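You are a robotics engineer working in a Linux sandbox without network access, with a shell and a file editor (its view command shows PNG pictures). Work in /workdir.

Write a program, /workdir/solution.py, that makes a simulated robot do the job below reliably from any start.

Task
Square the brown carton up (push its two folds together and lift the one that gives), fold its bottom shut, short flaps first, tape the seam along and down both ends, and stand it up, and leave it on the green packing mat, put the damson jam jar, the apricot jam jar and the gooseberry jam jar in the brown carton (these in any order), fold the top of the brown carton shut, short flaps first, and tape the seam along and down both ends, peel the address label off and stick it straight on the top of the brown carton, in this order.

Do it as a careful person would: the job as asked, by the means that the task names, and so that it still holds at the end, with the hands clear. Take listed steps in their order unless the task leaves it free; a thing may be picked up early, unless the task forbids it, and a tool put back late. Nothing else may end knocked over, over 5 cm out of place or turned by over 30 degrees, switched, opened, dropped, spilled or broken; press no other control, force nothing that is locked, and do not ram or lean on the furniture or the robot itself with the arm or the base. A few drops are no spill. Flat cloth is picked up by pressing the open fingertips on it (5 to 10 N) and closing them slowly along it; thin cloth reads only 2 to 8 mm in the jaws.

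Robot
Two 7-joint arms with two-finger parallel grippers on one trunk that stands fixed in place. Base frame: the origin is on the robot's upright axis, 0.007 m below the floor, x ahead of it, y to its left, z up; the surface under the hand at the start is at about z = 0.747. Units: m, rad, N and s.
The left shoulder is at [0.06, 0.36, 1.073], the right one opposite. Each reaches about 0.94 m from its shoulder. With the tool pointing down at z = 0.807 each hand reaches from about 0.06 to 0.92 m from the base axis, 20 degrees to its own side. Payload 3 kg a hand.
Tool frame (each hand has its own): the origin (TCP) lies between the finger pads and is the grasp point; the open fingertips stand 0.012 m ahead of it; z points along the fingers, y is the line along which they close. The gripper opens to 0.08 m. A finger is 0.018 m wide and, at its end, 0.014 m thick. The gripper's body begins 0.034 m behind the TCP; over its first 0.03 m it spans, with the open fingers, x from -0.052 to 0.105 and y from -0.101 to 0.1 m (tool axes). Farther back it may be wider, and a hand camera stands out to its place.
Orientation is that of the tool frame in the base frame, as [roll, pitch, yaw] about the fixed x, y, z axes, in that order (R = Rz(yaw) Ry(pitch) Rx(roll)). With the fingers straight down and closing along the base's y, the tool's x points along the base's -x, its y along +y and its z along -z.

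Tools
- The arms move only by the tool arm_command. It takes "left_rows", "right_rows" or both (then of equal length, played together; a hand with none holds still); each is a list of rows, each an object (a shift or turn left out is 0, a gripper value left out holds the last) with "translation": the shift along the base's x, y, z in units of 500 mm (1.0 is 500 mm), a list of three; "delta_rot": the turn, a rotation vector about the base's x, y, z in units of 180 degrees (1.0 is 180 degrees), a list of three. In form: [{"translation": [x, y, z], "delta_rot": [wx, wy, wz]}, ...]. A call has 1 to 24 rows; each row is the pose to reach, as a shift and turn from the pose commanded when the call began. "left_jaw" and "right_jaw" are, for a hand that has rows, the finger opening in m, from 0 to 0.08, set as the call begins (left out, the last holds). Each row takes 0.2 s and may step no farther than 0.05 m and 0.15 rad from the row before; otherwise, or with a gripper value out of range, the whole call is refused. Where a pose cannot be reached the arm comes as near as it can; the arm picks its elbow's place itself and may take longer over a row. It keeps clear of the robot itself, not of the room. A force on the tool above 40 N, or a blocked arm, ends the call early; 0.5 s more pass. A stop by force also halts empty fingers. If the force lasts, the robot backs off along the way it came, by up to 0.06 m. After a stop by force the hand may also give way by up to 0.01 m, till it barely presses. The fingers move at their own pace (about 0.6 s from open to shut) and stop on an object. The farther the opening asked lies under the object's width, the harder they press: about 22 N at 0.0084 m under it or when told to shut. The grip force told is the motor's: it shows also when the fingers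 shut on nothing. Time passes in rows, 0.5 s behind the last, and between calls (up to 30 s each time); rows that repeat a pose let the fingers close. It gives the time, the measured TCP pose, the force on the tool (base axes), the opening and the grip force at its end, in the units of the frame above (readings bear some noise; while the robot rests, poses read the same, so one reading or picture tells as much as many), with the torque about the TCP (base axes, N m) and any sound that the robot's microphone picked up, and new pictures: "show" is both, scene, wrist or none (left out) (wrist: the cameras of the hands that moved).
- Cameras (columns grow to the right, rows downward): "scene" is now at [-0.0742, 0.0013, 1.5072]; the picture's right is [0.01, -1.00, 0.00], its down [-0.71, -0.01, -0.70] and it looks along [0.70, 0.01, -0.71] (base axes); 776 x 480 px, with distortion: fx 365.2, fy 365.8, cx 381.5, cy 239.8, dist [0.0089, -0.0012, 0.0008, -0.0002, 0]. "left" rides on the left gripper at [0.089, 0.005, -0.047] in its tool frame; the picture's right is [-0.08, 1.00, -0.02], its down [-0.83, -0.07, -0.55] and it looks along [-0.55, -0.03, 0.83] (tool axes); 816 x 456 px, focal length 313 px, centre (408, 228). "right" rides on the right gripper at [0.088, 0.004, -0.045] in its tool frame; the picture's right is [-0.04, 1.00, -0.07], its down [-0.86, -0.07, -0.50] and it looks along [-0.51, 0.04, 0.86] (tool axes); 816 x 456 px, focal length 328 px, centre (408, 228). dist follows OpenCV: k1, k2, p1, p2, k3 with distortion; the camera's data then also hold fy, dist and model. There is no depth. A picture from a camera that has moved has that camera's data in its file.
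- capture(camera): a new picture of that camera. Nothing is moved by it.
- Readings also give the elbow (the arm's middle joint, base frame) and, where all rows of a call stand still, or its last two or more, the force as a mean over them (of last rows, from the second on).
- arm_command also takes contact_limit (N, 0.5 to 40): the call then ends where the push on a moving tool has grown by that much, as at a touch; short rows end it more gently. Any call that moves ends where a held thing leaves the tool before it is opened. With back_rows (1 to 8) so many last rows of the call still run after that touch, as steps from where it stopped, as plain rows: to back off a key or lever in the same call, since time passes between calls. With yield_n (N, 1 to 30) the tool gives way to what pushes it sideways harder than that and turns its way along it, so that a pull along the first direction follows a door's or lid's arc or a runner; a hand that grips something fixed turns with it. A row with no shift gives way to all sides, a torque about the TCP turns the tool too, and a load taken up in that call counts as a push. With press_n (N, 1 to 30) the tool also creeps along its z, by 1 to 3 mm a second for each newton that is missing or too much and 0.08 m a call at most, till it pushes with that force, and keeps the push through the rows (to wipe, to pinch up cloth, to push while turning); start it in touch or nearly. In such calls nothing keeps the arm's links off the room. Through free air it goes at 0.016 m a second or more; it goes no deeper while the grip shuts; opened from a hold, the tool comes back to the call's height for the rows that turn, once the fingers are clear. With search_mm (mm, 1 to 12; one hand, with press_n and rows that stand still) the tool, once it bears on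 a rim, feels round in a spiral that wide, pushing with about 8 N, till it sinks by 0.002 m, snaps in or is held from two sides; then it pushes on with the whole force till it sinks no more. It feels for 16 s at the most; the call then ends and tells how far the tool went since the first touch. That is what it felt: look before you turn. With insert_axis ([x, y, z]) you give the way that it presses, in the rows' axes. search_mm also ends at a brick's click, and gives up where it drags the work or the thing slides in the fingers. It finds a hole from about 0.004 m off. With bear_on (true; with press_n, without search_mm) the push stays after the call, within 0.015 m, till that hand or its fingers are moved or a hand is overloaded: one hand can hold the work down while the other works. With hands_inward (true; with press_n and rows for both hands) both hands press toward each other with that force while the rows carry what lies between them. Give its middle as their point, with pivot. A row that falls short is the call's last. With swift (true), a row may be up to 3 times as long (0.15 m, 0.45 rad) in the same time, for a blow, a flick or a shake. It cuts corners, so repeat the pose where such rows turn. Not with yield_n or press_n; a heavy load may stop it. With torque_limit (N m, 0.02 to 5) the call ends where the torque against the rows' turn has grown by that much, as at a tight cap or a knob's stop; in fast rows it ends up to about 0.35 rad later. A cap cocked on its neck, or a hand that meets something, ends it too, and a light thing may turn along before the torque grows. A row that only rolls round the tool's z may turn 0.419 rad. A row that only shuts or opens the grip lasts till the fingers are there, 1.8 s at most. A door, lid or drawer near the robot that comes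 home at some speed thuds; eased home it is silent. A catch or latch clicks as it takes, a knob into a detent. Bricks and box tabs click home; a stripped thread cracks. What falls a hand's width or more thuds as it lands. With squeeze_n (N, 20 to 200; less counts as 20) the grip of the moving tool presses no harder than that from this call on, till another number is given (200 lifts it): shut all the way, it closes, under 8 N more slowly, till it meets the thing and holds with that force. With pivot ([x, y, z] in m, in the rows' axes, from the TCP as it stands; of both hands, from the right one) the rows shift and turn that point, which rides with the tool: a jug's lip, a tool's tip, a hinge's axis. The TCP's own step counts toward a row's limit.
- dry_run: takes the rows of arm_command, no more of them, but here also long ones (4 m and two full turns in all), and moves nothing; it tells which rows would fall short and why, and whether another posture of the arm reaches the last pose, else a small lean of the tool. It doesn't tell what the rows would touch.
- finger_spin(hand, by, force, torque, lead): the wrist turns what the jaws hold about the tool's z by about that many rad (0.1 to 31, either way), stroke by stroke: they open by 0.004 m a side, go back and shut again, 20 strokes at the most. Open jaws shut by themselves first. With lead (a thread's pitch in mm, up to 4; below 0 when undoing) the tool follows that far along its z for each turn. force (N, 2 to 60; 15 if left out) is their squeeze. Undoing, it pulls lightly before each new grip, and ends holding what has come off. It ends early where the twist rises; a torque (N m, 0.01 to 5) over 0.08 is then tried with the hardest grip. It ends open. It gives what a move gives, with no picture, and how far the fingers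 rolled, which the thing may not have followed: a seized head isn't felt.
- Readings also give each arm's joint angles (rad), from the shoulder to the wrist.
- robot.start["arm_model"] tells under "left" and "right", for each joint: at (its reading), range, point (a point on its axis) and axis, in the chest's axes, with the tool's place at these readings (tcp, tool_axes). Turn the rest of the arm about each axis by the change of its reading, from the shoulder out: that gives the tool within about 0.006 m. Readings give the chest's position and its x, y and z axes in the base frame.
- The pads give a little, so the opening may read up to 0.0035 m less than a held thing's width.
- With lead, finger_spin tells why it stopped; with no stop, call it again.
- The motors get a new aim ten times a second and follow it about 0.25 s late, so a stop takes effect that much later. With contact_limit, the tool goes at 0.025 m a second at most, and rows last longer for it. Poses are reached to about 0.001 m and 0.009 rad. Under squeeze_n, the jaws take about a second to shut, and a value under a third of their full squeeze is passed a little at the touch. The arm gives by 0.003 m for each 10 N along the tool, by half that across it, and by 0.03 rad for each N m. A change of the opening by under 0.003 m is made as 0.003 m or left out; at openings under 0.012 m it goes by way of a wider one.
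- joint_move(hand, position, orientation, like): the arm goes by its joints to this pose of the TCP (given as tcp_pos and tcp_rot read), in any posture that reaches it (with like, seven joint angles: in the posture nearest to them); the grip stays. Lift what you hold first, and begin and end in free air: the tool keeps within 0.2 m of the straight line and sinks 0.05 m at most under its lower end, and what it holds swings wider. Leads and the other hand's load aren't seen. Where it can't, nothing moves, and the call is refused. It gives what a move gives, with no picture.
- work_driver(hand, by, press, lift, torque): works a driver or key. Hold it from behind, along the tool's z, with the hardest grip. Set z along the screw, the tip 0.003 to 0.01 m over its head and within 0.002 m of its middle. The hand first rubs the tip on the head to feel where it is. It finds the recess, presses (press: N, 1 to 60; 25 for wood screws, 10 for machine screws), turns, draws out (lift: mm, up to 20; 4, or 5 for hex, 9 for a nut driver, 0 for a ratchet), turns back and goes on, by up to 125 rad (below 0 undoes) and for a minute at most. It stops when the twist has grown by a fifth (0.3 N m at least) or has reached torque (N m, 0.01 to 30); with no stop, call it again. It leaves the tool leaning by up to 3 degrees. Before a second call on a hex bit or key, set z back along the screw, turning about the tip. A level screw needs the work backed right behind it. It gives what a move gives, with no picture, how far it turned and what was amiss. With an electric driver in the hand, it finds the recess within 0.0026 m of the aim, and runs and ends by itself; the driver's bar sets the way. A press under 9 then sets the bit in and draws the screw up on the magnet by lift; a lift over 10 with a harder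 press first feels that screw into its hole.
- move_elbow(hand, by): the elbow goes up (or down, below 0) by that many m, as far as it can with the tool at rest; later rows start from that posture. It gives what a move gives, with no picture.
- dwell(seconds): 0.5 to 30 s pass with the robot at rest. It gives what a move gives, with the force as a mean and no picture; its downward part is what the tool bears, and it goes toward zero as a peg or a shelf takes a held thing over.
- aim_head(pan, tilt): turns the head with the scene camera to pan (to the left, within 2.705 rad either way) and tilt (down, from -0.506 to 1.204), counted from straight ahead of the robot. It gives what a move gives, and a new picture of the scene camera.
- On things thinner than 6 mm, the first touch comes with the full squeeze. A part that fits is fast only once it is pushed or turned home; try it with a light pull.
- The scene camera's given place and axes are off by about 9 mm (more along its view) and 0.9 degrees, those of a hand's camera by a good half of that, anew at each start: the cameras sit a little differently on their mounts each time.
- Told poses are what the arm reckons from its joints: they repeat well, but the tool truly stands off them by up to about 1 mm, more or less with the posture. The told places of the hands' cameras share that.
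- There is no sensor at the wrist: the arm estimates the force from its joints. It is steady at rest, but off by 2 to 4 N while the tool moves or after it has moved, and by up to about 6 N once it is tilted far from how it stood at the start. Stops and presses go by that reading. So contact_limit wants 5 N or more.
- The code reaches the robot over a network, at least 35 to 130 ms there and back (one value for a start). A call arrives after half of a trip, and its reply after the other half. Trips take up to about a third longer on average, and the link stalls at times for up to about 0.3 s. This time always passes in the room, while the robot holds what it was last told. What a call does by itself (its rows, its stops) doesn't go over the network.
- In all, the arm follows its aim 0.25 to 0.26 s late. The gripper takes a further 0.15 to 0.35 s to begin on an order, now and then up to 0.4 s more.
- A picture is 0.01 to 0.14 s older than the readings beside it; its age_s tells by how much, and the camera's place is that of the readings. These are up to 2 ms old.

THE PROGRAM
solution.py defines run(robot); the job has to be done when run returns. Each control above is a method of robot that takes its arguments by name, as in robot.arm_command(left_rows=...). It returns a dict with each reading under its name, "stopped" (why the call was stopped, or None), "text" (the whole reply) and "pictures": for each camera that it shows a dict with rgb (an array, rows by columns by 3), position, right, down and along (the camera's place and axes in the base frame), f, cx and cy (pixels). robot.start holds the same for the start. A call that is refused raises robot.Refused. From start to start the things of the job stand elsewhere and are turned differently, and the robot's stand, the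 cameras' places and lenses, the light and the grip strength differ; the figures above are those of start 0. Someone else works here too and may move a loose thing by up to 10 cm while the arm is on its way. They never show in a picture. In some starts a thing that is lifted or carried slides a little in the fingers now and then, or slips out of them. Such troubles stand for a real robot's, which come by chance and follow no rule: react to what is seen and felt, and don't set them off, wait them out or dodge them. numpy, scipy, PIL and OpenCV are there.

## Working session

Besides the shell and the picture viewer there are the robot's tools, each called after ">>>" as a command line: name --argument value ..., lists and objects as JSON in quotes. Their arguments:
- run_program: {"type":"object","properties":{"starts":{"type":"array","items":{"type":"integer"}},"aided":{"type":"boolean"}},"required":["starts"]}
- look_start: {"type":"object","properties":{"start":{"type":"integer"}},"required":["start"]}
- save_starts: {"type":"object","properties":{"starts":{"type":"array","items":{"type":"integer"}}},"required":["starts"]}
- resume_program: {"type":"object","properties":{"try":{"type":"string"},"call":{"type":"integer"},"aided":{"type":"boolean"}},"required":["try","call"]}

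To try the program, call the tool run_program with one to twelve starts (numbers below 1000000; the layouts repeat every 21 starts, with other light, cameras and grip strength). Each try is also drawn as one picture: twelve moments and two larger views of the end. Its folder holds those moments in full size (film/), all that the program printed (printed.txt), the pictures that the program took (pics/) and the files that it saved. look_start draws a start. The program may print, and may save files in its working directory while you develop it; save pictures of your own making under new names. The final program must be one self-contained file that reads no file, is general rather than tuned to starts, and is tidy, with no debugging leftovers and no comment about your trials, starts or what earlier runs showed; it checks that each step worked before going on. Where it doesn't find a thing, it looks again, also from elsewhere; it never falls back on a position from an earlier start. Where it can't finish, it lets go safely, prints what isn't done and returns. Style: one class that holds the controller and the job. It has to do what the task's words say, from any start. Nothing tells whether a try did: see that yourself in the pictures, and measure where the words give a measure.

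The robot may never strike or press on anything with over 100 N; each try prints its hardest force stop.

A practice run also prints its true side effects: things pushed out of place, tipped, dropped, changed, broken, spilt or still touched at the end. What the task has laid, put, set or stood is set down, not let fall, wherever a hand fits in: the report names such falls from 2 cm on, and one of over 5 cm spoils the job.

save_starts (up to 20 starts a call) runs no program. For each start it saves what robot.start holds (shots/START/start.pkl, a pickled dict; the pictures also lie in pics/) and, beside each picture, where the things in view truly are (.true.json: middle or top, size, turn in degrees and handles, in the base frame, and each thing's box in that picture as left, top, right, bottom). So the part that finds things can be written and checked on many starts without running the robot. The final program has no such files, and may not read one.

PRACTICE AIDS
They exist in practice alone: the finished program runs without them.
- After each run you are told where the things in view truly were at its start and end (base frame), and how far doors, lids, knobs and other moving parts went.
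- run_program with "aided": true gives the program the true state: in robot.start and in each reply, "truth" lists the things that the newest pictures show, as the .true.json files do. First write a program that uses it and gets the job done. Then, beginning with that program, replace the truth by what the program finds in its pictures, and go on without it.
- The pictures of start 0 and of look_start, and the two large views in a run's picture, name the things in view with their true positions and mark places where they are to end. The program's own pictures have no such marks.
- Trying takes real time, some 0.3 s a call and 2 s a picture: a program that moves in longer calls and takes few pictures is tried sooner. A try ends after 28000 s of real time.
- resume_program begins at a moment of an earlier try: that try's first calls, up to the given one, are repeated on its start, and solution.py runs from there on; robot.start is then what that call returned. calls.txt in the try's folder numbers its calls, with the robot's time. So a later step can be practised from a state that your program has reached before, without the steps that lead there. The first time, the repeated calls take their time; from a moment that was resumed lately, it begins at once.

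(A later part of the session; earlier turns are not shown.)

```bash
cd /workdir && sed -n 331,700p src/d_job.py
```

```text
    def on_flap(self, out, distance, rim, angle, radius, face):
        cos, sin = np.cos(angle * DEG), np.sin(angle * DEG)
        return (self.box['place'] + out * distance + Z * rim + radius * (Z * cos - out * sin)
                + face * BOARD / 2 * (out * cos + Z * sin))

    def crease_bottom_long_flaps(self):
        self.move_both(self.flap_pose, (-25, 0.055, 20, 0.06), jaw=0.04)
        self.check_unmoved(*SIDE)
        self.move_both(self.flap_pose, (-25, 0.055, 20))
        way = [(angle, np.interp(angle, (15, 60), (0.052, 0.045)), 20) for angle in (0, 15, 30, 45, 60, 75, 88, 95)]
        self.move_both(self.flap_pose, *way, step=0.008)
        self.wait(10)
        self.box['flaps'][BOTTOM, LONG] = 52 * DEG
        self.move_both(self.flap_pose, *way[:2:-1], (20, 0.09, 20), (0, 0.13, 20), step=0.012)

    def shut_bottom(self):
        def flaps(which):
            return self.box['flaps'][BOTTOM, which].min() / DEG

        def turn_to(goal):
            return self.achieve(lambda: self.slide_to(goal, -Y), lambda: self.is_at(goal, 0.035, 9))

        self.require(self.achieve(lambda: self.tip_up('inverted', np.pi / 2), lambda: self.box['stance'] == 'inverted',
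                                  others=['lying']), 'the carton will not stand on its top flaps')
        place = np.minimum(self.bench['place'], (0.665, 1, 1))
        for _ in range(3):
            self.require(turn_to({'place': place, 'yaw': np.pi / 2}), 'the carton will not turn')
            self.box['flaps'][BOTTOM, SHORT] = 0
            self.achieve(self.crease_bottom_short_flaps, lambda: flaps(SHORT) > 45, loose=BOTTOM)
            self.require(turn_to({'place': place + 0.01 * X, 'yaw': 2 * DEG}), 'the carton will not turn')
            if self.achieve(self.crease_bottom_long_flaps, lambda: flaps(LONG) > 35, tries=2, loose=BOTTOM):
                return
        raise RuntimeError('the bottom flaps will not fold')

    def tumble(self):
        """Takes the inverted carton between both hands and lays it on its far end."""
        start, left = self.box['place'], self.ahead_and_left()[1]
        goal = self.expect('on end', vec(0.7, self.bench['place'][1]), self.box['yaw'])

        def pose(hand, gap, share, above=0.0):
            out, tilt = SIDE[hand] * left, turn(left, share * np.pi / 2)
            hold = start + share * (goal['place'] - start) + tilt @ (0.022 * Z - 0.055 * np.cross(left, Z))
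            return tip(hold + (0.074 + gap) * out + above * Z, tilt @ turn(left, -38 * DEG) @ frame(-out, Z))

        for hand in SIDE:
            self.swing(hand, pose(hand, 0.07, 0, 0.16))
        self.move_both(pose, (0.04, 0, 0.07), jaw=0.04)
        self.check_unmoved(*SIDE)
        self.move_both(pose, (0.015, 0, 0.02), (0.01, 0), step=0.02)
        self.move_both(pose, (-0.006, 0), step=0.005)
        self.move_both(pose, *[(-0.006, k, 0.008 + 0.05 * abs(np.sin(np.pi * k)) ** 0.9) for k in np.linspace(0, 1, 13)],
                       step=0.01, swivel=0.07)
        self.box = goal
        self.move_both(pose, (-0.006, 1), (0.012, 1), step=0.004)
        self.move_both(pose, (0.02, 1, 0.04), (0.08, 1, 0.17), step=0.03)

    def stand_up(self):
        def turn_over():
            if self.box['stance'] == 'inverted':
                self.tumble()
            else:
                self.tip_up('upright', 0.0)

        self.require(self.achieve(turn_over, lambda: self.box['stance'] == 'upright', tries=6,
                                  others=['inverted', 'on end', 'on its side', 'upright']), 'the carton will not stand')
        self.require(self.achieve(lambda: self.slide_to(self.bench, X), lambda: self.is_at(self.bench, 0.012, 4)),
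                     'the carton will not slide onto the mat')

    # ------------------------------------------------------------------ taping

    def gun_pose(self, gun, above=0.0):
        """The hand on the lying gun's handle, leaning back so that the handle's end is propped against it."""
        return posed(gun, HANDLE + above * vec(-0.3, 0, 1)), leaning(-heading(gun['yaw']), 17)

    def take_gun(self):
        def hover(gun):
            self.swing('right', self.gun_pose(gun, 0.16))
            self.move('right', self.gun_pose(gun, 0.1), jaw=0.08)

        self.gun = self.home_in('right', 'tape gun', self.find_gun, self.gun, hover)
        self.move('right', self.gun_pose(self.gun, 0.03), jaw=0.05, step=0.015)
        self.move('right', self.gun_pose(self.gun), step=0.006)
        self.grasp('right', 0.016, 0.028)
        self.shift('right', 0.02 * Z, step=0.005)
        self.move('right', self.gun_pose(self.gun, 0.15), step=0.015)

    def hold_of_gun(self, slip=(0, 0, 0)):
        """The gun's origin and axes in the tool frame, after it slid by (x, z) and drooped in the fingers."""
        axes = leaning(-X, 17).T @ turn(Y, slip[2])
        return axes @ (vec(slip[0], 0, slip[1]) - HANDLE), axes

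    def gauge_gun(self):
        """Sees how the gun sits in the hand."""
        shots = self.look('scene', 'left')
        place, axes = self.pose('right')
        (solids, kinds), = self.gun_shape({'place': 0 * Z, 'yaw': 0})

        def shape(state):
            origin, held = self.hold_of_gun(state['slip'])
            return [([place + (origin + solid @ held.T) @ axes.T for solid in solids], kinds)]

        seen = self.fit(shots, shape, {'slip': np.zeros(3)}, {'slip': vec(0.005, 0.003, 0.1)}, (14, 10, 6, 4, 3, 3))
        return seen['slip'] if seen['match'] > 0.15 else np.zeros(3)

    def roller_pose(self, slip, roller, axes):
        """The tool pose that puts the gun's roller there, with the gun's axes so."""
        origin, held = self.hold_of_gun(slip)
        return roller - axes @ held.T @ (origin + held @ ROLLER), axes @ held.T

    def return_gun(self):
        self.move('right', self.gun_pose(self.gun, 0.15), step=0.03, swivel=0.1)
        self.move('right', moved(self.gun_pose(self.gun), 0.03 * Z), step=0.02)
        self.move('right', self.gun_pose(self.gun), step=0.004)
        self.grip('right', 0.05)
        self.move('right', self.gun_pose(self.gun, 0.17), step=0.02)

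    def lay_tape(self, end):
        """Rolls tape up the far end, along the seam and down the near end while the left hand holds the flaps down."""
        ahead, left = self.ahead_and_left()
        top, slip = self.box['place'] + LID * Z, np.zeros(3)

        def gun(along, height, pitch, aside=0.0):
            nose = ahead * np.cos(pitch * DEG) - Z * np.sin(pitch * DEG)
            return self.roller_pose(slip, top + along * ahead + height * Z - aside * left,
                                    np.column_stack([nose, np.cross(nose, left), -left]))

        def holder(along, aside, height, tilt=42, bearing=28):
            out = turn(Z, -bearing * DEG) @ -ahead
            return tip(top + along * ahead + aside * left + height * Z, leaning(out, tilt), 0.0085)

        def roll(*stages, step=0.004):
            self.move('right', *[gun(*stage) for stage in stages], step=step, swivel=0.06)

        self.move('right', gun(0.1, 0.1, 30, 0.22), step=0.025, swivel=0.1)
        slip = self.gauge_gun()
        self.swing('left', holder(-0.072, 0, 0.11))
        self.check_unmoved('left')
        self.move('left', holder(-0.072, 0, 0.045), jaw=0.07, step=0.01)
        self.move('left', holder(-0.072, 0, -0.0078), jaw=0.044, step=0.006)
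        self.move('right', gun(0.132, 0.035, 76), gun(0.128, -LEG[-1], 84), step=0.02, swivel=0.08)
        for depth in LEG[::-1]:
            roll((0.115, -depth, 88), (0.101, -depth, 88))
        roll((0.117, 0, 86), (0.112, 0.014, 82), (0.096, 0.014, 80), (0.096, 0.007, 80))
        roll((-0.01, 0.007, 79))
        self.box['flaps'][end] = np.pi / 2
        self.move('left', holder(-0.08, 0, 0.04), holder(-0.06, 0.1, 0.05, 30, 70), holder(0.04, 0.055, 0.03, 25, 90),
                  jaw=0.08, step=0.02)
        self.move('left', holder(0.04, 0.05, -0.008, 25, 90), step=0.006)
        roll((-0.01, 0.0055, 79), (-0.1, 0.0085, 65))
        roll((-0.1, 0.016, 65), (-0.11, 0.016, 30), (-0.124, 0.012, 30), step=0.008)
        for depth in LEG:
            roll((-0.122, 0.012 - depth, 30), (-0.122, -depth, 30), (-0.112, -depth, 30))
        roll((-0.145, -LEG[-1], 30), (-0.15, 0, 30, 0.1), (-0.1, 0.08, 30, 0.2), step=0.012)
        self.shift('left', 0.03 * Z, 0.14 * Z + 0.06 * left - 0.04 * ahead)

    def tape_tint(self, shots, normal, points):
        """How much more orange than the card to either side these points of one of the carton's faces are."""
        strips = posed(self.box, points[:, None] + grid([0], (-0.047, -0.011, 0.011, 0.047), [0]))
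        tints = [self.sample(shot, shot.hue, strips).sum(-1) @ vec(-0.5, 0.5, 0.5, -0.5) for shot in shots
                 if (shot.place - strips[0, 0]) @ turn(Z, self.box['yaw']) @ normal > 0.03]
        return np.nan_to_num(tints).max(0)

    def tape_cover(self):
        """The least of the shares of the far end, the seam and the near end on which tape shows."""
        self.swing('right', (posed(self.box, vec(0.15, -0.15, LID + 0.08)), frame(vec(0.35, 0.35, -1), vec(1, -0.8, 0))))
        shots = self.shots + self.look('right')
        self.stand_by('right')
        faces = ((X, grid([END], [0], LID - LEG)), (Z, grid(np.linspace(-0.093, 0.093, 11), [0], [LID])),
                 (-X, grid([-END], [0], LID - LEG)))
        return min((self.tape_tint(shots, *face) > 0.17).mean() for face in faces)

    def tape(self, end):
        cover = 0
        for _ in range(3):
            self.require(any(self.attempt(self.take_gun) for _ in range(4)), 'the tape gun cannot be held')
            try:
                self.lay_tape(end)
            except InterruptedError:
                for hand in SIDE:
                    self.attempt(self.shift, hand, 0.05 * Z, vec(0, 0.1 * SIDE[hand], 0.14))
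            if 0.012 < self.reply['right_grip_width'] < 0.03:
                self.attempt(self.return_gun)
            self.inspect()
            cover = self.tape_cover()
            if cover > 0.95:
                return
        self.require(cover > 0.6, 'the tape does not hold')

    # ------------------------------------------------------------------ filling and shutting

    def flare_long_flaps(self):
        def pose(hand, angle, radius=0.05, above=0.0):
            return self.flap_pose(hand, angle, radius, np.interp(angle, (-90, 0), (5, 18)), above, face=-1)

        self.move_both(pose, (18, 0.055, 0.05), jaw=0.08)
        self.check_unmoved(*SIDE)
        self.move_both(pose, (18, 0.055), step=0.02)
        self.move_both(pose, *[(angle,) for angle in range(0, -106, -15)], step=0.008)
        self.wait(5)
        self.box['flaps'][TOP, LONG] = -60 * DEG
        self.move_both(pose, (-90, 0.05, 0.03), (-60, 0.05, 0.14), step=0.015)

    def hold_far_flap(self):
        ahead, left = self.ahead_and_left()
        pose = posed(self.box, vec(END, -0.03, SHORT_RIM + 0.058)), leaning(-left, 15)
        self.move('right', moved(pose, 0.045 * Z - 0.015 * ahead), jaw=0.06)
        self.check_unmoved('right')
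        self.move('right', moved(pose, -0.005 * ahead), pose, step=0.02)
        self.grasp('right', 0.0015, 0.008)

    def flare_near_flap(self):
        pose = partial(self.end_flap_pose, 'left', face=-1, tilt=10, aside=0.015, finger=-0.04)
        self.hold_far_flap()
        self.move('left', pose(-20, 0.055, 0.06), pose(14, 0.055, 0.035), pose(14, 0.055), jaw=0.08)
        self.move('left', *[pose(angle, 0.05) for angle in range(0, -106, -15)], step=0.008)
        self.wait(5)
        self.box['flaps'][TOP, 3] = -60 * DEG
        self.move('left', pose(-90, 0.05, 0.03), pose(-60, 0.05, 0.13), step=0.015)
        self.grip('right', 0.05)
        self.shift('right', vec(-0.01, 0, 0.045), vec(-0.08, -0.08, 0.11), step=0.02)

    def load_jar(self, kind, seat):
        height = JAR + 2 * BOARD
        down = posed(self.box, vec(*seat, height - LID)), leaning(-self.ahead_and_left()[0], 0)
        self.lift_jar(kind, JAR)
        self.shift('right', 0.08 * Z, step=0.025)
        self.move('right', moved(down, 0.17 * Z), moved(down, 0.11 * Z), step=0.025, swivel=0.1)
        self.move('right', moved(down, 0.01 * Z), step=0.01)
        self.move('right', down, step=0.003)
        self.grip('right', self.reply['right_grip_width'] + 0.011)
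        self.shift('right', 0.05 * Z, step=0.01)
        self.shift('right', 0.13 * Z)

    def jar_is_in(self, kind):
        jar = self.find_jar(self.look('right', 'scene'), kind, self.box['place'], 2 * BOARD)
        return jar is not None and clearance(jar['place'][None], self.box, ((-END, END), (-FLANK, FLANK)))[0] < 0

    def fill(self):
        """Bends the top flaps out of the hand's way and sets the jars in."""
        for flare, which in ((self.flare_long_flaps, LONG), (self.flare_near_flap, 3)):
            self.require(self.achieve(flare, lambda: self.box['flaps'][TOP, which].max() < -40 * DEG, loose=TOP),
                         'the top flaps will not open')
        for kind, seat in zip(LIDS, ((-0.06, 0.018), (-0.002, -0.022), (0.046, 0.02))):
            self.require(any(self.attempt(self.load_jar, kind, seat) and self.jar_is_in(kind) for _ in range(4)),
                         f'the {LIDS[kind]} jar is not in the carton')
            self.inspect(loose=TOP)

    def crease_top(self):
        """Folds the short flaps in and, while the far one is held down, the long flaps over them."""
        near = partial(self.end_flap_pose, 'left', face=1, tilt=20, aside=0.045, finger=-0.054)
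        far = partial(self.end_flap_pose, 'right', face=1, tilt=15, aside=0.045, finger=0.04)
        rising = [(-72, 0.06), (-45, 0.056), (-20, 0.052), (0, 0.05)]
        self.hold_far_flap()
        self.move('left', near(-78, 0.085, 0.12), near(-78, 0.085), jaw=0.08)
        self.move('left', *[near(*stage) for stage in rising + [(30, 0.046), (60, 0.04), (75, 0.037), (91, 0.035)]],
                  step=0.008)
        self.grip('right', 0.08)
        self.move('right', *[far(*stage) for stage in ((0, 0.046), (20, 0.046), (45, 0.05), (70, 0.056), (82, 0.06),
                                                       (92, 0.06))], step=0.008)
        for hand in SIDE:
            self.shift(hand, 0.06 * Z, step=0.015)
            self.move(hand, self.flap_pose(hand, -78, 0.085, 10, 0.06), self.flap_pose(hand, -78, 0.085, 10))
            self.move(hand, *[self.flap_pose(hand, angle, radius, np.interp(angle, (-70, 0), (10, 20)))
                              for angle, radius in rising + [(30, 0.048), (60, 0.045), (75, 0.045), (94, 0.045)]],
                      step=0.008)
        self.wait(10)
        self.box['flaps'][TOP] = vec(47, 70, 47, 70) * DEG
        self.move_both(self.flap_pose, (70, 0.05, 20), (40, 0.05, 20), (0, 0.05, 20, 0.05), (0, 0.05, 20, 0.12), step=0.012)

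    def shut_top(self):
        self.require(self.achieve(self.crease_top, lambda: self.box['flaps'][TOP].min() > 30 * DEG, loose=TOP),
                     'the top flaps will not fold')

    # ------------------------------------------------------------------ labelling

    def label_pose(self, thing, along, height, slope):
        """The fingertips, one above the other, sloping down along a label's length.

        The wrist cannot bend straight up from the forearm, so the fingers point a little to one side of it.
        """
        reach = self.label['place'] - SHOULDER * (1, -1, 1)
        off = wrap(self.label['yaw'] - np.arctan2(reach[1], reach[0]))
        side = 1 if off > -8 * DEG else -1
        fingers = heading(thing['yaw']) * np.cos(slope * DEG) - Z * np.sin(slope * DEG)
        axes = frame(fingers, heading(thing['yaw'] + side * np.pi / 2)) @ turn(Y, max(22 * DEG - side * off, 0))
        return tip(posed(thing, vec(along, 0, height)), axes)

    def peel_label(self):
        def hover(label):
            self.swing('left', self.label_pose(label, -0.06, 0.13, 35))
            self.move('left', self.label_pose(label, -0.05, 0.08, 40), jaw=0.04)

        self.label = self.home_in('left', 'label', self.find_label, self.label, hover)
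        pose = partial(self.label_pose, self.label)
        self.move('left', pose(-0.07, 0.02, 30), step=0.02)
        self.move('left', pose(-0.055, 0.007, 30), pose(-0.0275, 0.004, 30), step=0.008)
        self.grip('left', 0.012)
        self.grip('left', 0, squeeze=20)
        self.move('left', pose(-0.008, 0.1, 30), step=0.003)

    def lay_label(self):
        pose = partial(self.label_pose, {**self.box, 'place': posed(self.box, vec(0, 0.035, LID))})
        self.move('left', moved(self.aim['left'], 0.05 * Z), pose(0.008, 0.12, 50), pose(0.008, 0.075, 50),
                  step=0.015, swivel=0.07)
        self.move('left', pose(0.005, 0.056, 50), pose(-0.01, 0.038, 50), pose(-0.02, 0.021, 50), step=0.004)
        self.grip('left', 0.02)
        self.move('left', pose(-0.03, 0.03, 50), pose(-0.04, 0.05, 50), step=0.003)
        self.move('left', pose(-0.04, 0.16, 50), step=0.015)

    def find_stuck_label(self):
        marks = [(patch(0.07, 0.044, 3), ['white']), (border(0.11, 0.08), but('white'))]
        found = self.locate(self.shots, marks, 2 * LID, 0.012, np.arange(-90, 90, 12) * DEG, self.box['place'])
        label = self.fit(self.shots, self.sheet_shape(LABEL, 'white'), found, dict(place=vec(0.01, 0.01, 0), yaw=0.1),
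                         (10, 6, 4, 3, 3))
        return label if label['match'] > 0.4 else None

    def stick_label(self):
        for _ in range(3):
            if self.attempt(self.peel_label):
                self.attempt(self.lay_label)
            self.inspect()
            label = self.find_stuck_label()
            if label:
                break
        else:
            raise RuntimeError('the label is not on the carton')
        axes = leaning(self.ahead_and_left()[1], 20)
        self.move('left', tip(label['place'] + 0.03 * Z, axes), jaw=0)
        for spot in posed(label, grid((0, 0.028, -0.028), (0, 0.018, -0.018), [0])):
            self.move('left', *[tip(spot + height * Z, axes) for height in (0.008, -0.005, -0.005, 0.008)], step=0.007)
        self.shift('left', 0.14 * Z)
        self.inspect()
        label = self.find_stuck_label()
        self.require(label and abs(wrap(label['yaw'] - self.box['yaw'], np.pi)) < 10 * DEG, 'the label is askew')

    # ------------------------------------------------------------------ the job

    def steps(self):
        return [('make room', self.make_room), ('square the carton up', self.square_up),
                ('fold its bottom shut', self.shut_bottom), ('tape its bottom', partial(self.tape, BOTTOM)),
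                ('stand it on the mat', self.stand_up), ('put the jars in', self.fill),
                ('fold its top shut', self.shut_top), ('tape its top', partial(self.tape, TOP)),
                ('stick the label on', self.stick_label)]

    def work(self):
        steps = self.steps()
        for index, (_, step) in enumerate(steps):
            try:
                step()
            except (RuntimeError, InterruptedError) as trouble:
                self.let_go()
                print(f'Not done ({trouble}):', ', '.join(name for name, _ in steps[index:]))
                return
        print('The carton is packed, taped and labelled.')


def run(robot):
    Packer(robot).work()
```

```bash
cd /workdir && cat dev/build.py dev/wrap.py dev/ed.py dev/sum.sh dev/x2.py; cat dev/ld.py
```

```text
#!/usr/bin/env python3
"""build.py [final] | [first=N last=N state=run/call extra=file]"""
import sys,base64,glob,py_compile,os
os.chdir('/workdir')
a=dict(x.split('=') if '=' in x else (x,1) for x in sys.argv[1:])
core=''.join(open(f).read() for f in sorted(glob.glob('src/*.py')))
open('dev/core.py','w').write(core)
if 'final' not in a:
    st='';n0=0
    if 'state' in a:
        r,n=a['state'].split('/'); n0=int(n); st=base64.b64encode(open(glob.glob('runs/%s*/state_%s.pkl'%(r,n))[0],'rb').read()).decode()
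    core+='\nFIRST,LAST,N0,STATE=%s,%s,%d,%r\n'%(a.get('first',0),a.get('last',None),int(a.get('n0',n0)),st)+open('dev/wrap.py').read()
    if 'extra' in a: core+=open(a['extra']).read()
open('solution.py','w').write(core); py_compile.compile('solution.py',doraise=True); os.system('date'); print(core.count('\n'),'lines')

# ================= development harness =================
import pickle, sys, time, traceback, base64
np.set_printoptions(precision=3, suppress=True, linewidth=200)
LOG=open('log.txt','w')
def log(*a): print(*a,file=LOG,flush=True)
def _pivots(th):
    u=vec(-np.cos(th),np.sin(th),0); n=vec(-np.sin(th),-np.cos(th),0); P={}
    for e,g in(('top',1),('bottom',-1)):
        P['front '+e]=(vec(0,-0.0718,0.048*g),-g*X); P['back '+e]=(vec(0,-0.0682,0.048*g)+0.14*u,g*X)
        P['right '+e]=(vec(-0.1,-0.07,0.0443*g)+0.07*u+0.0018*n,g*u); P['left '+e]=(vec(0.1,-0.07,0.0443*g)+0.07*u-0.0018*n,-g*u)
    return P
class Tap:
    def __init__(s,robot):
        s.r=robot; s.Refused=robot.Refused; s.n=N0; s.T={}; s.fresh=set(); s.t=0; s.cpu=time.process_time()
        s.start=robot.start
        if 'left_tcp_pos' not in s.start: s.start=s.dwell(seconds=0.5)
    def __getattr__(s,name):
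        def call(**kw):
            f=sys._getframe(1); chain=[]
            while f:
                n=f.f_code.co_name
                if n not in('order','glide','move','shift','move_both','attempt','achieve','<lambda>','<listcomp>','<genexpr>','work','run','<module>','step') and f.f_globals is globals(): chain.append((n,f.f_lineno))
                f=f.f_back
            who='<'.join(n for n,_ in chain[:2])+(':%d'%chain[0][1] if chain else '')
            try: o=getattr(s.r,name)(**kw)
            except s.Refused as e:
                log('  !! REFUSED',who,name,kw.get('hand'),np.round(kw.get('position',0),3),str(e)[:200]); raise
            s.n+=1
            if name!='capture': s.fresh=set()
            else:
                for t in o.get('truth') or []: s.T[t['name']]=t; s.fresh.add(t['name'])
            with open('hist.pkl','ab') as f: pickle.dump({**{k:v for k,v in o.items() if k!='pictures'},'who':who,'call':name,'n':s.n},f)
            cpu=time.process_time()-s.cpu; s.cpu+=cpu
            if name not in('capture',) and not who.startswith('look'):
                hs=[h for h in SIDE if h+'_rows' in kw or kw.get('hand')==h or name=='dwell']
                ex=[l for l in o['text'].split('\n') if not l.startswith(('t:','left_','right_','chest','head pan','stops so far')) and 'joints allow' not in l and 'as was asked' not in l]
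                log(s.n,'t%.0f'%o['t'],who,*['%s%s F%s w%.4f'%(h[0].upper(),np.array(o[h+'_tcp_pos']),np.round(o[h+'_wrist_force']).astype(int),o[h+'_grip_width']) for h in hs],*(['!']+ex if ex else []),'cpu %.0f'%cpu if cpu>3 else '')
            return o
        return call
KEYS=('trim','cast','table','felt','jars','spots','box','mat','gun','label','bay','bench')
class Dev(Packer):
    def truebox(s):
        r=s.robot; th=None
        for n,f in(('left',lambda a:a),('right',lambda a:a),('back',lambda a:180-a)):
            if 'brown carton %s wall'%n in r.fresh: th=f(r.T['brown carton %s wall'%n]['now'])*DEG
        if th is None: th=getattr(s,'th',np.pi/2)
        s.th=th; A=[];B=[]
        for k,(p,ax) in _pivots(th).items():
            n='brown carton '+k+' flap'
            if n in r.fresh:
                t=r.T[n]
                for e in(-0.05,0.05): A.append(p+e*ax); B.append(vec(*t['pivot'])+e*vec(*t['axis']))
        if len(A)<6: return
        A=np.array(A);B=np.array(B); R,e=Rotation.align_vectors(B-B.mean(0),A-A.mean(0)); R=R.as_matrix()
        o=B.mean(0)-R@A.mean(0)
        c=o+R@(vec(0,-0.0736,0) if s.box['stance']=='lying' else vec(-0.07*np.cos(th),0.07*np.sin(th)-0.07,0))
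        Q=Rotation.from_matrix(R@STANCES[s.box['stance']][0].T).as_euler('xyz')/DEG
        fl=[[r.T['brown carton %s %s flap'%(w,e)]['now'] if 'brown carton %s %s flap'%(w,e) in r.fresh else np.nan for w in('front','left','back','right')] for e in('bottom','top')]
        log('   TRUE err',((s.box['place']-c)*1000).round(1),'rpy',Q.round(1),'ang %.1f'%(th/DEG),np.round(fl).ravel())
    def show(s,tag):
        b=s.box
        log(s.robot.n,'== %s'%tag,b['stance'],b['place'],'yaw %.1f ang %.1f'%(b['yaw']/DEG,b['angle']/DEG),(b['flaps']/DEG).round().ravel(),'match %.2f'%b.get('match',0))
        s.truebox()
    def save(s):
        pickle.dump({k:getattr(s,k) for k in KEYS},open('state_%d.pkl'%s.robot.n,'wb'))
    def inspect(s,*a,**k):
        Packer.inspect(s,*a,**k); s.show('inspect'); s.save()
    def survey(s):
        Packer.survey(s); s.show('survey')
        for k in('mat','gun','label','bay','bench'): log('   ',k,getattr(s,k)['place'],'%.1f'%(getattr(s,k)['yaw']/DEG),'%.2f'%getattr(s,k).get('match',0))
        log('    jars',[j['place'] for j in s.jars.values()],'spots',list(s.spots.values()))
        s.save()
    def calibrate(s,doubt):
        if s.overview: return Packer.calibrate(s,doubt)
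    def feel_table(s):
        Packer.feel_table(s); log('   felt',s.felt,'true',s.robot.T.get('green packing mat',{}).get('top'))
    def gauge_gun(s):
        o=Packer.gauge_gun(s); log('   slip',o); return o
    def tape_tint(s,*a):
        o=Packer.tape_tint(s,*a); log('   cover',o.round(2)); return o
    def home_in(s,hand,name,*a):
        o=Packer.home_in(s,hand,name,*a)
        log('   homed',name,o['place'],'%.1f %.2f'%(o.get('yaw',0)/DEG,o['match']),[(t.get('centre',t.get('top')),t.get('yaw')) for n,t in s.robot.T.items() if name.split()[0] in n and n in s.robot.fresh and 'feeder' not in n]); return o
    def attempt(s,action,*a):
        def act(*a):
            try: action(*a)
            except InterruptedError as e: log(s.robot.n,'!! SNAG',str(e)[:200]); raise
        return Packer.attempt(s,act,*a)
    def steps(s):
        def wrapped(i,name,f):
            def step():
                log(s.robot.n,'#### STEP',i,name); s.save()
                try: f()
                except Exception as e: log('#### FAILED',traceback.format_exc()[-600:]); raise
            return name,step
        return [wrapped(i,*st) for i,st in enumerate(Packer.steps(s))][FIRST:LAST]
def run(robot):
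    d=Dev(Tap(robot))
    if STATE: d.__dict__.update(pickle.loads(base64.b64decode(STATE)))
    if 'custom' in globals(): custom(d)
    else: d.work()
    log(d.robot.n,'#### END t%.0f cpu %.0f'%(d.reply['t'],time.process_time()))
import glob
def sub(old,new,count=1):
    hits=[f for f in glob.glob('/workdir/src/*.py') if old in open(f).read()]
    assert len(hits)==1 and (count==0 or open(hits[0]).read().count(old)==count),(hits,old[:80])
    s=open(hits[0]).read(); open(hits[0],'w').write(s.replace(old,new))
def fn(name,new):
    """replace the whole method `name` (with its decorator) by text"""
    import re
    for f in glob.glob('/workdir/src/*.py'):
        s=open(f).read(); m=re.search(r'(    @staticmethod\n)?    def %s\(.*?(?=\n    def |\n    @|\n    # ---|\n\ndef |\Z)'%name,s,re.S)
        if m: open(f,'w').write(s[:m.start()]+(new.strip('\n')+'\n' if new.strip() else '')+s[m.end()+(0 if new.strip() else 1):]); return
    raise KeyError(name)
#!/bin/bash
# sum.sh run... : key lines of logs
for r in "$@"; do for d in /workdir/runs/$r; do echo "--- $(basename $d)"; grep -E "${P:-==|TRUE|!|####|felt|slip|cover}" $d/log.txt | sed -E 's/ +/ /g; s/\. / /g; s/; the commanded.*//' | cut -c1-${W:-170}; done; done

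def custom(d):
    ahead,left=d.ahead_and_left(); top=d.box['place']+LID*Z; slip=vec(0.002,0,0.022)
    def gun(along,height,pitch,aside=0.0):
        nose=ahead*np.cos(pitch*DEG)-Z*np.sin(pitch*DEG)
        return d.roller_pose(slip,top+along*ahead+height*Z-aside*left,np.column_stack([nose,np.cross(nose,left),-left]))
    def go(*st,step=0.004):
        d.move('right',*[gun(*s) for s in st],step=step,swivel=0.06); o=d.reply
        return '%.2f %.1f %s%s|'%(o['right_moment'][1],o['right_grip_width']*1000,np.round(o['right_wrist_force'])[::2].astype(int),' '+o['text'].split('heard:')[1].split('\n')[0] if 'heard:' in o['text'] else '')
    d.grip('right',0,squeeze=20)
    for x,p in ((0.107,88),(0.104,88),(0.101,88),(0.101,86),(0.101,88)):
        out=[go((0.115,-h,p),(x,-h,p)) for h in LEG[::-1]]
        out.append(go((0.13,-0.006,p),(0.13,0,85,0.13),(0.13,0,85),(0.128,-0.044,84),step=0.02))
        log('TRY',x,p,d.reply['right_gripper_force'],*out)
    x,p=0.101,88
    log('TRY',*[go((0.115,-h,p),(x,-h,p)) for h in LEG[::-1]],go((0.117, 0, 86), (0.112, 0.014, 82), (0.096, 0.014, 80), (0.096, 0.007, 80)),go((0.01,0.007,79)),go((-0.01,0.007,79)))
    def holder(along, aside, height, tilt=42, bearing=28):
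        out = turn(Z, -bearing * DEG) @ -ahead
        return tip(top + along * ahead + aside * left + height * Z, leaning(out, tilt), 0.0085)
    d.move('left', holder(-0.08, 0, 0.04), holder(-0.06, 0.1, 0.05, 30, 70), holder(0.04, 0.055, 0.03, 25, 90),jaw=0.08, step=0.02)
    d.aim['left']=d.pose('left'); d.move('left', holder(0.04, 0.05, -0.008, 25, 90), step=0.006)
    log('TRY',go((-0.01, 0.0055, 79), (-0.1, 0.0085, 65)),go((-0.1, 0.016, 65), (-0.11, 0.016, 30), (-0.124, 0.012, 30), step=0.008))
    for x,p in ((0.112,30),(0.114,30),(0.11,30),(0.112,30)):
        out=[go((-0.122,0.012-h,p),(-0.122,-h,p),(-x,-h,p)) for h in LEG]
        out.append(go((-0.135,-0.04,p),(-0.135,0,p,0.13),(-0.135,0,p),step=0.02))
        log('TRY',x,p,*out)
"""from ld import *: R=Run('049_start8'); R.looks = [(n, who, files, truth)], R.job(n) = Packer with the state before call n, R.shots(look), R.true(look,box)"""
import sys,os,glob,pickle,time,numpy as np,cv2
sys.path.insert(0,'/workdir/dev')
import data
from hist import hist
exec(''.join(open(f).read() for f in sorted(glob.glob('/workdir/src/*.py'))))
_w=open('/workdir/dev/wrap.py').read(); exec(_w[_w.index('def _pivots'):_w.index('class Tap')])
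np.set_printoptions(precision=3,suppress=True,linewidth=200)
class Run:
    def __init__(s,r):
        s.d=r if r.startswith('/') else '/workdir/runs/'+r; s.name=os.path.basename(s.d); s.H=hist(s.d); s.looks=[]
        fs=iter(sorted([f for f in glob.glob(s.d+'/pics/*.png') if '/000_' not in f],key=lambda f:int(os.path.basename(f).split('_')[0]))[-sum(o['call']=='capture' for o in s.H):]); new=True; last=None
        for o in s.H:
            if o['call']!='capture': new=True; last=o; continue
            if new: s.looks.append(SimpleNamespace(who=o['who'].split(':')[0].split('<')[-1],files=[],T={},reply=last)); new=False
            L=s.looks[-1]; L.n=o['n']; L.files.append(next(fs)); L.T.update({t['name']:t for t in o.get('truth') or []})
        s.states=sorted(int(f.split('_')[-1][:-4]) for f in glob.glob(s.d+'/state_*.pkl'))
    def look(s,n): return [L for L in s.looks if L.n>=n][0]
    def job(s,n):
        J=Packer.__new__(Packer); J.__dict__.update(pickle.load(open(s.d+'/state_%d.pkl'%max(k for k in s.states if k<=n),'rb')))
        if not hasattr(J,'cast'):
            if not hasattr(s,'cast'):
                K=s.job(18) if n!=18 else J
                if n==18: K.cast={c:np.zeros(2) for c in K.trim}; K.balance(sum([s.shots(L,K) for L in s.looks[:4]],[])); s.cast=K.cast
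            J.cast=s.cast
        return J
    def shots(s,L,J=None): J=J or s.job(max(L.n,18)); return [J.develop(f.split('_')[-1][:-4],data.pic(f)) for f in L.files]
    def true(s,L,J):
        T=L.T; th=np.pi/2; A=[];B=[]
        for n,f in(('left',lambda a:a),('right',lambda a:a),('back',lambda a:180-a)):
            if 'brown carton %s wall'%n in T: th=f(T['brown carton %s wall'%n]['now'])*DEG
        for k,(p,ax) in _pivots(th).items():
            t=T.get('brown carton '+k+' flap')
            if t:
                for e in(-0.05,0.05): A.append(p+e*ax); B.append(vec(*t['pivot'])+e*vec(*t['axis']))
        if len(A)<6: return None
        A=np.array(A);B=np.array(B); R=Rotation.align_vectors(B-B.mean(0),A-A.mean(0))[0].as_matrix(); o=B.mean(0)-R@A.mean(0)
        st=max(STANCES,key=lambda k:(R@STANCES[k][0].T)[2,2]+0.01*(k==J.box['stance']))
        c=o+R@(vec(0,-0.0736,0) if st=='lying' else vec(-0.07*np.cos(th),0.07*np.sin(th)-0.07,0))
        fl=[[T.get('brown carton %s %s flap'%(w,e),{}).get('now',np.nan) for w in('front','left','back','right')] for e in('bottom','top')]
        return dict(stance=st,place=c,yaw=Rotation.from_matrix(R@STANCES[st][0].T).as_euler('xyz')[2],angle=th,flaps=np.array(fl)*DEG)
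def overlay(J,shots,solids,out='m',scale=0.8,cols=2,zoom=None):
    ims=[]
    for sh in shots:
        im=cv2.resize(np.uint8(sh.rgb[...,::-1].clip(0,255)),None,fx=2,fy=2,interpolation=cv2.INTER_CUBIC)
        for S in solids:
            cv2.polylines(im,[cv2.convexHull(np.int32((J.project(sh,S)+.25)*2))],True,(255,0,255),1)
        if zoom is not None:
            c=J.project(sh,zoom[0])*2; im=cv2.getRectSubPix(im,(2*zoom[1],2*zoom[2]),tuple(map(float,c)))
        ims.append(cv2.resize(im,None,fx=scale/2,fy=scale/2,interpolation=cv2.INTER_AREA))
    return tile(ims,cols,out)
def tile(ims,cols,out='m'):
    if out is None: return ims
    h=max(i.shape[0] for i in ims); w=max(i.shape[1] for i in ims); M=np.zeros(((len(ims)+cols-1)//cols*h,cols*w,3),np.uint8)
    for k,i in enumerate(ims): M[k//cols*h:k//cols*h+i.shape[0],k%cols*w:k%cols*w+i.shape[1]]=i
    cv2.imwrite('/workdir/pics/%s.png'%out,M)
```

```bash
cd /workdir && cat dev/t_jar.py dev/t_sur.py; ls runs | tail -22; grep -n "def tape" -A45 dev/prim.py | head -90
```

```text
from ld import *
import warnings; warnings.simplefilter('ignore')
def cases(pats):
  for r in pats:
    for d in sorted(glob.glob('/workdir/runs/'+r)):
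        R=Run(d); done=set()
        for L in R.looks:
            if L.who not in('home_in','jar_is_in'): continue
            p=vec(*L.reply['right_tcp_pos']); ts=[(np.linalg.norm(vec(*t['centre'])[:2]-p[:2]),k,t) for k,n in LIDS.items() for a,t in L.T.items() if n in a]
            if not ts or min(ts)[0]>0.04 or 'right' not in L.files[0]: continue
            _,k,t=min(ts); key=(k,L.who,tuple(np.round(t['centre'],2)))
            if key in done: continue
            done.add(key); J=R.job(L.n); yield R,L,J,R.shots(L,J),k,t,p
if __name__=='__main__':
    last=None
    for R,L,J,sh,k,t,p in cases([a for a in sys.argv[1:] if a!='hue']):
        fl=0 if L.who=='home_in' else 2*BOARD
        if R.name!=last: print('\n'+R.name,end=': '); last=R.name
        if 'hue' in sys.argv:
            c=vec(*t['centre'])+0.031*Z; print(k,*[np.nanmedian(J.sample(sh[0],sh[0].hue,c+ring(r,[0])),0).round(2) for r in((0.012,0.036) if fl else (0.012,))],end=' | '); continue
        j=J.find_jar(sh,k,p,fl)
        print(k[0]+('IN' if fl else ''),None if j is None else '%s %.2f %.2f'%(((j['place']-t['centre'])*1000).round()[:2].astype(int),j['score'],j['match']),end=' | ')
"""offline survey test: t_sur.py [fresh] [what=jars,gun,label] ; calibration cached in sur/*.pkl"""
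from ld import *
import warnings; warnings.simplefilter('ignore')
from multiprocessing import Pool
os.makedirs('sur',exist_ok=True)
def load(r,fresh=False):
    name=os.path.basename(r); J=Packer.__new__(Packer)
    J.trim={c:np.zeros(6) for c in('scene',*SIDE)}; J.cast={c:np.zeros(2) for c in J.trim}; J.table=0.74
    if name[:3] in('047','048'):
        P=[p for p in data.survey(r)]; P=P[-9:] if len(P)<=12 else P[3:12]; T=data.truth(r)
    else:
        R=Run(r); P=[(f.split('_')[-1][:-4],data.pic(f)) for L in R.looks[:4] for f in L.files]; T={}
        for L in R.looks[:4]: T.update(L.T)
    f='sur/%s.pkl'%name
    if os.path.exists(f) and not fresh:
        J.__dict__.update(pickle.load(open(f,'rb'))); sh=[J.develop(*p) for p in P]
    else:
        sh=[J.develop(*p) for p in P]; J.box=J.find_flat_carton(sh); J.balance(sh); J.mat=J.find_mat(sh)
        pickle.dump({k:getattr(J,k) for k in('trim','cast','table','box','mat')},open(f,'wb'))
    return J,sh,T
def one(r):
    J,sh,T=load(r,'fresh' in sys.argv); out=[os.path.basename(r)]
    for k,n in LIDS.items():
        t=[t for a,t in T.items() if n in a]; j=J.find_jar(sh,k)
        out.append('%s NONE'%k if j is None else '%s %s %.2f %.2f'%(k[0],((j['place']-t[0]['centre'])[:2]*1000).round().astype(int) if t else j['place'],j['score'],j['match']))
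    g=J.find_gun(sh); t=([t for a,t in T.items() if 'gun' in a]+[dict(centre=0*Z,yaw=0)])[0]
    out.append('gun NONE' if g is None else 'gun %s %.0f %.2f %.2f'%(((posed(g,vec(-0.0366,-0.0098,0))-t['centre'])[:2]*1000).round().astype(int),g['yaw']/DEG-t['yaw'],g['score'],g['match']))
    out.append('box %.2f mat %.2f'%(J.box['match'],J.mat['match']))
    return ' | '.join(out)
RUNS=data.RUNS+[r for r in sorted(glob.glob('/workdir/runs/*')) if int(os.path.basename(r)[:3])>=49 and os.path.exists(r+'/state_0.pkl')]
if __name__=='__main__':
    cv2.setNumThreads(1)
    with Pool(2) as p:
        for o in p.imap(one,RUNS): print(o,flush=True)
048_start56
048_start57
048_start58
048_start59
048_start60
048_start61
048_start62
049_start0
049_start20
049_start8
050_start0
050_start14
050_start20
050_start8
051_start0
052_start0
052_start14
052_start20
052_start5
053_start0
054_start0
055_start0
246:    def tape(s,c,f,top):
247-        d=-f; e=np.cross(Z,f); T=V(c[0],c[1],top); s.GP=V(-0.177,0.034,0)
248-        g=lambda x,h,phi: s.ghand(T+d*x+h*Z,s.gframe(d,phi))
249-        def roll(tag,*pts,step=0.004):
250-            o=s.via(right=[g(*p) for p in pts],step=step,turn=0.06); s.rep('right',tag); return o
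251-        s.jm('left',*s.lhold(c,d,top,0.072,0.1,42,28)); s.move(left=s.lhold(c,d,top,0.072,0.045,42,28),left_jaw=0.07,step=0.01)
252-        s.move(left=s.lhold(c,d,top,0.072,-0.007,42,28),left_jaw=0.044,step=0.006); s.rep('left','hold'); s.box()
253-        s.via(right=[s.ghand(V(0.85,-0.28,1.0),s.gframe(d,30)),g(-0.135,0.05,85),g(-0.135,-0.06,85)],step=0.02,turn=0.08); s.rep('right','behind')
254-        roll('on',(-0.106,-0.06,85)); roll('far',(-0.106,-0.005,85),(-0.103,0.004,83),(-0.1,0.008,80)); roll('top',(0.01,0.009,79)); s.box()
255-        s.via(left=[s.lhold(c,d,top,0.08,0.04,42,28),s.lhold(c+0.1*e,d,top,0.06,0.05,30,70),s.lhold(c+0.055*e,d,top,-0.04,0.03,25,90)],left_jaw=0.08,step=0.02)
256-        s.move(left=s.lhold(c+0.05*e,d,top,-0.04,-0.008,25,90),step=0.006); s.rep('left','anchor')
257-        roll('top',(0.1035,0.009,65)); roll('turn',(0.1035,0.016,65),(0.11,0.016,30),(0.124,0.012,30),(0.124,-0.012,30),step=0.008)
258-        roll('on',(0.113,-0.012,30)); roll('near',(0.113,-0.06,30)); roll('cut',(0.2,-0.05,30),step=0.01)
259-        s.by('left',0.1*Z+0.05*e); s.by('right',0.15*Z-0.1*e); s.GP=V(-0.186,0.034,0)
260-    def lpose(s,p,f,t): return tip(p,frame(f*np.cos(t*D)-Z*np.sin(t*D),x=np.cross(Z,f)),(0,0,0.012))
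```

```bash
cd /workdir && for r in 053 054 055; do echo "-- $r"; grep TRY runs/${r}_start0/log.txt | cut -c1-330; done; grep -n -E "lay_tape|roll<" runs/052_start14/log.txt | cut -c1-170 | head -60
```

```text
-- 053
TRY 0.108 90 0.10 22.0 [-1 -4]| -0.18 22.0 [ 2 -6]  rip| -0.31 22.0 [ 2 -5]| -0.43 22.0 [ 1 -5]| 0.40 22.0 [-1 -4]  snap|
TRY 0.104 90 0.10 22.0 [-1 -6]| -0.49 22.3 [ 4 -5]  rip| -0.29 22.6 [ 3 -5]  rip| -0.40 22.6 [ 3 -4]  rip| 0.12 22.0 [-1 -6]  snap|
TRY 0.1 90 0.19 22.0 [-1 -4]| -0.62 22.6 [ 4 -2]  rip| -0.45 22.9 [ 3 -5]  rip| -0.46 22.9 [ 1 -4]| 0.29 22.0 [ 0 -5]  snap|
TRY 0.096 92 0.10 22.0 [-1 -5]| -0.71 23.2 [ 4 -5]  rip| -0.55 23.2 [ 2 -4]  rip| -0.53 23.2 [ 2 -5]  rip| 0.04 22.0 [-1 -3]  snap|
-- 054
TRY 0.1 92 0.04 22.0 [-1 -4]| -0.67 22.6 [ 3 -4]  rip| -0.45 22.9 [ 1 -5]  rip| -0.48 22.9 [ 2 -5]  rip| 0.35 22.0 [ 0 -4]  snap|
TRY 0.098 90 0.18 22.0 [ 0 -5]| -0.59 22.9 [ 3 -5]  rip| -0.43 22.9 [ 3 -5]  rip| -0.33 22.9 [ 4 -5]  rip| 0.28 22.0 [-1 -4]  snap|
TRY 0.094 90 0.11 22.0 [-1 -3]| -0.66 23.2 [ 5 -4]  rip| -0.49 23.2 [ 3 -4]  rip| -0.57 23.2 [ 2 -4]  rip| 0.15 22.0 [-1 -4]  snap|
TRY 0.1 88 0.28 22.0 [-1 -5]| -0.65 22.6 [ 4 -4]  rip| -0.75 22.6 [ 1 -5]  rip| -0.50 22.6 [ 2 -5]  rip| 0.32 22.0 [-1 -4]  snap|
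TRY 0.17 22.0 [-1 -4]| -0.82 22.9 [ 3 -5]  rip| -0.24 22.6 [ 1 -3]| -0.39 27.6 [0 4]  rip| -0.44 27.6 [1 5]  rip|
TRY 0.07 23.9 [0 0]  snap, rip| 0.26 22.0 [-2 -4]  rip|
TRY 0.11 38 -0.012 0.41 22.0 [-1 -3]| 0.79 22.9 [-4 -6]  rip| 0.63 23.2 [-3 -4]| 0.52 23.2 [-2 -3]  rip| 0.44 23.2 [ 0 -7]  snap|
TRY 0.107 38 -0.012 0.35 23.2 [-2 -3]| 0.73 23.2 [-6 -3]  rip| 0.69 23.6 [-4 -2]  rip| 0.67 23.6 [-3 -3]| 0.23 23.6 [-1 -4]  snap|
TRY 0.108 43 -0.012 0.07 23.6 [-1 -4]| 0.26 23.6 [-1 -4]| 0.26 23.6 [-2 -3]| 0.24 23.6 [ 0 -4]| 0.21 23.6 [ 0 -4]|
TRY 0.108 38 -0.007 0.26 23.6 [-2 -2]| 0.40 23.6 [-2 -3]  rip| 0.48 23.6 [-3 -3]| 0.38 23.6 [-2 -3]| 0.35 23.6 [-1 -5]  snap|
TRY 0.108 38 -0.004 0.33 23.6 [-2 -3]| 0.52 23.6 [-1 -4]  rip| 0.49 23.6 [-2 -3]| 0.37 23.9 [ 0 -4]| 0.30 23.9 [-2 -3]  snap|
TRY 0.11 30 -0.012 0.15 23.9 [-1 -4]| 0.44 23.9 [-2 -1]| 0.47 23.6 [-2 -4]| 0.49 23.6 [-1 -2]| 0.33 23.6 [-2 -3]|
-- 055
TRY 0.107 88 22.2 -0.72 22.0 [ 2 -4]  rip| -0.58 22.0 [ 4 -3]  rip| -0.42 22.0 [ 3 -5]  rip| 0.21 22.0 [-2 -4]  snap|
TRY 0.104 88 22.0 -0.71 22.3 [ 2 -5]  rip| -0.56 22.3 [ 3 -5]  rip| -0.54 22.3 [ 2 -4]  rip| 0.07 22.0 [-1 -5]  snap|
TRY 0.101 88 22.5 -0.53 22.6 [ 4 -5]  rip| -0.55 22.6 [ 3 -5]  rip| -0.73 22.6 [ 2 -3]  rip| 0.03 22.0 [-2 -4]  snap|
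TRY 0.101 86 22.1 -0.29 22.6 [ 5 -4]  rip| -0.48 22.6 [ 4 -4]  rip| -0.57 22.6 [ 3 -5]  rip| 0.02 22.0 [-2 -4]  snap|
TRY 0.101 88 22.0 -0.70 22.6 [ 3 -6]| -0.77 22.6 [ 3 -5]  rip| -0.36 22.6 [ 3 -6]| 0.10 22.0 [-2 -4]  snap|
TRY -0.69 22.6 [ 2 -4]| -0.52 22.6 [ 3 -4]  rip| -0.55 22.6 [ 3 -4]| -0.46 22.9 [ 2 -4]  rip, rip| -0.79 30.4 [-1  5]| -0.75 30.4 [-1  6]|
TRY -0.17 26.0 [0 0]| 0.18 22.0 [-4 -5]  rip|
TRY 0.112 30 -0.22 22.0 [-20  16]  rip| -0.37 23.9 [-20  11]| -0.53 26.4 [-15   6]| 0.35 24.5 [-2 -3]  snap|
TRY 0.114 30 0.33 24.5 [-1 -4]| 0.24 24.5 [-2 -5]| 0.22 24.5 [-2 -3]| 0.38 24.5 [-2 -3]|
TRY 0.11 30 0.29 24.5 [-1 -4]| 0.39 24.5 [-2 -3]| 0.41 24.5 [-1 -3]| 0.14 24.5 [-2 -4]|
TRY 0.112 30 0.42 24.5 [-2 -4]| 0.30 24.5 [-1 -2]| 0.31 23.2 [-2 -3]| 0.37 22.0 [-1 -3]|
201:225 t351 lay_tape<tape:1070 R[ 0.647 -0.297  1.135] F[-6  0 -4] w0.0220 
204:229 t356 swing<lay_tape:249 L[ 0.603 -0.076  1.041] F[-1  1  0] w0.0800 
206:233 t360 lay_tape<tape:1074 L[ 0.603 -0.077  0.977] F[-1 -1  0] w0.0700 
207:234 t362 lay_tape<tape:1075 L[ 0.602 -0.078  0.93 ] F[-3  0 11] w0.0435 
208:235 t366 lay_tape<tape:1076 R[ 0.82  -0.07   1.037] F[-5 -1 -5] w0.0220 
209:236 t368 roll<lay_tape:1068 R[ 0.819 -0.071  1.035] F[-1 -1 -4] w0.0220 
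210:237 t373 roll<lay_tape:1068 R[ 0.806 -0.07   1.099] F[-1  0  0] w0.0220 ! heard: rip, rip, rip 
211:238 t376 roll<lay_tape:1068 R[ 0.779 -0.071  1.105] F[-2 -1 -1] w0.0220 
212:239 t381 roll<lay_tape:1068 R[ 0.684 -0.074  1.107] F[-3  0  4] w0.0220 ! heard: rip, rip, rip 
213:240 t382 roll<lay_tape:1068 R[ 0.665 -0.075  1.107] F[-4 -1  4] w0.0220 ! heard: rip 
214:241 t386 lay_tape<tape:1081 L[ 0.714 -0.02   0.961] F[-1  2  0] w0.0798 
215:242 t388 lay_tape<tape:1083 L[ 0.715 -0.025  0.93 ] F[-4  4 12] w0.0798 
216:243 t393 roll<lay_tape:1068 R[ 0.575 -0.078  1.104] F[-4  0  4] w0.0220 ! heard: rip, rip, rip, rip 
217:244 t396 roll<lay_tape:1068 R[ 0.528 -0.08   1.1  ] F[-5  0 -4] w0.0220 ! heard: rip 
218:245 t401 roll<lay_tape:1068 R[ 0.415 -0.084  1.023] F[-5 -1 -4] w0.0220 
219:246 t402 roll<lay_tape:1068 R[ 0.424 -0.083  1.024] F[-12  -2   0] w0.0220 ! heard: rip 
220:247 t405 roll<lay_tape:1068 R[ 0.422 -0.083  0.981] F[-22  -2  13] w0.0255 
221:248 t411 roll<lay_tape:1068 R[ 0.442 -0.275  1.108] F[-5 -1 -5] w0.0220 ! heard: snap 
222:249 t411 roll<lay_tape:1068 R[ 0.446 -0.283  1.115] F[-5  0 -4] w0.0220 
223:250 t413 lay_tape<tape:1089 L[0.672 0.032 1.063] F[-1  0  0] w0.0798 
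250:277 t458 lay_tape<tape:1070 R[ 0.685 -0.296  1.135] F[-5  0 -5] w0.0220 
253:281 t463 swing<lay_tape:249 L[ 0.624 -0.081  1.041] F[-1  0  0] w0.0798 
255:285 t467 lay_tape<tape:1074 L[ 0.624 -0.081  0.977] F[-1  0  0] w0.0698 
256:286 t469 lay_tape<tape:1075 L[ 0.623 -0.081  0.931] F[-4  2 11] w0.0437 
257:287 t474 lay_tape<tape:1076 R[ 0.839 -0.058  1.037] F[-5 -1 -4] w0.0220 
258:288 t475 roll<lay_tape:1068 R[ 0.84  -0.059  1.035] F[-1 -2 -5] w0.0220 
259:289 t480 roll<lay_tape:1068 R[ 0.827 -0.06   1.098] F[-1  0 -1] w0.0220 ! heard: rip, rip, rip 
260:290 t483 roll<lay_tape:1068 R[ 0.799 -0.062  1.105] F[-3 -1 -2] w0.0220 
261:291 t488 roll<lay_tape:1068 R[ 0.706 -0.073  1.107] F[-3  0  3] w0.0220 ! heard: rip, rip, rip 
262:292 t490 roll<lay_tape:1068 R[ 0.687 -0.075  1.107] F[-4  0  3] w0.0220 ! heard: rip 
263:293 t493 lay_tape<tape:1081 L[ 0.731 -0.016  0.961] F[-3  2 -2] w0.0798 
264:294 t495 lay_tape<tape:1083 L[ 0.732 -0.021  0.93 ] F[-4  4 12] w0.0798 
265:295 t500 roll<lay_tape:1068 R[ 0.596 -0.085  1.104] F[-4  0  2] w0.0220 ! heard: rip, rip, rip, rip 
266:296 t504 roll<lay_tape:1068 R[ 0.549 -0.089  1.099] F[-5 -1 -5] w0.0220 ! heard: rip 
267:297 t508 roll<lay_tape:1068 R[ 0.437 -0.101  1.023] F[-5  0 -3] w0.0220 
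268:298 t509 roll<lay_tape:1068 R[ 0.447 -0.1    1.023] F[-10  -1  -4] w0.0220 ! heard: rip 
269:299 t512 roll<lay_tape:1068 R[ 0.447 -0.1    0.976] F[-9  0 -2] w0.0220 ! heard: rip 
270:300 t518 roll<lay_tape:1068 R[ 0.478 -0.29   1.109] F[-5  0 -5] w0.0220 ! heard: snap 
271:301 t518 roll<lay_tape:1068 R[ 0.482 -0.297  1.115] F[-6  1 -5] w0.0220 
272:302 t520 lay_tape<tape:1089 L[0.684 0.033 1.062] F[-1 -1 -1] w0.0798 
```

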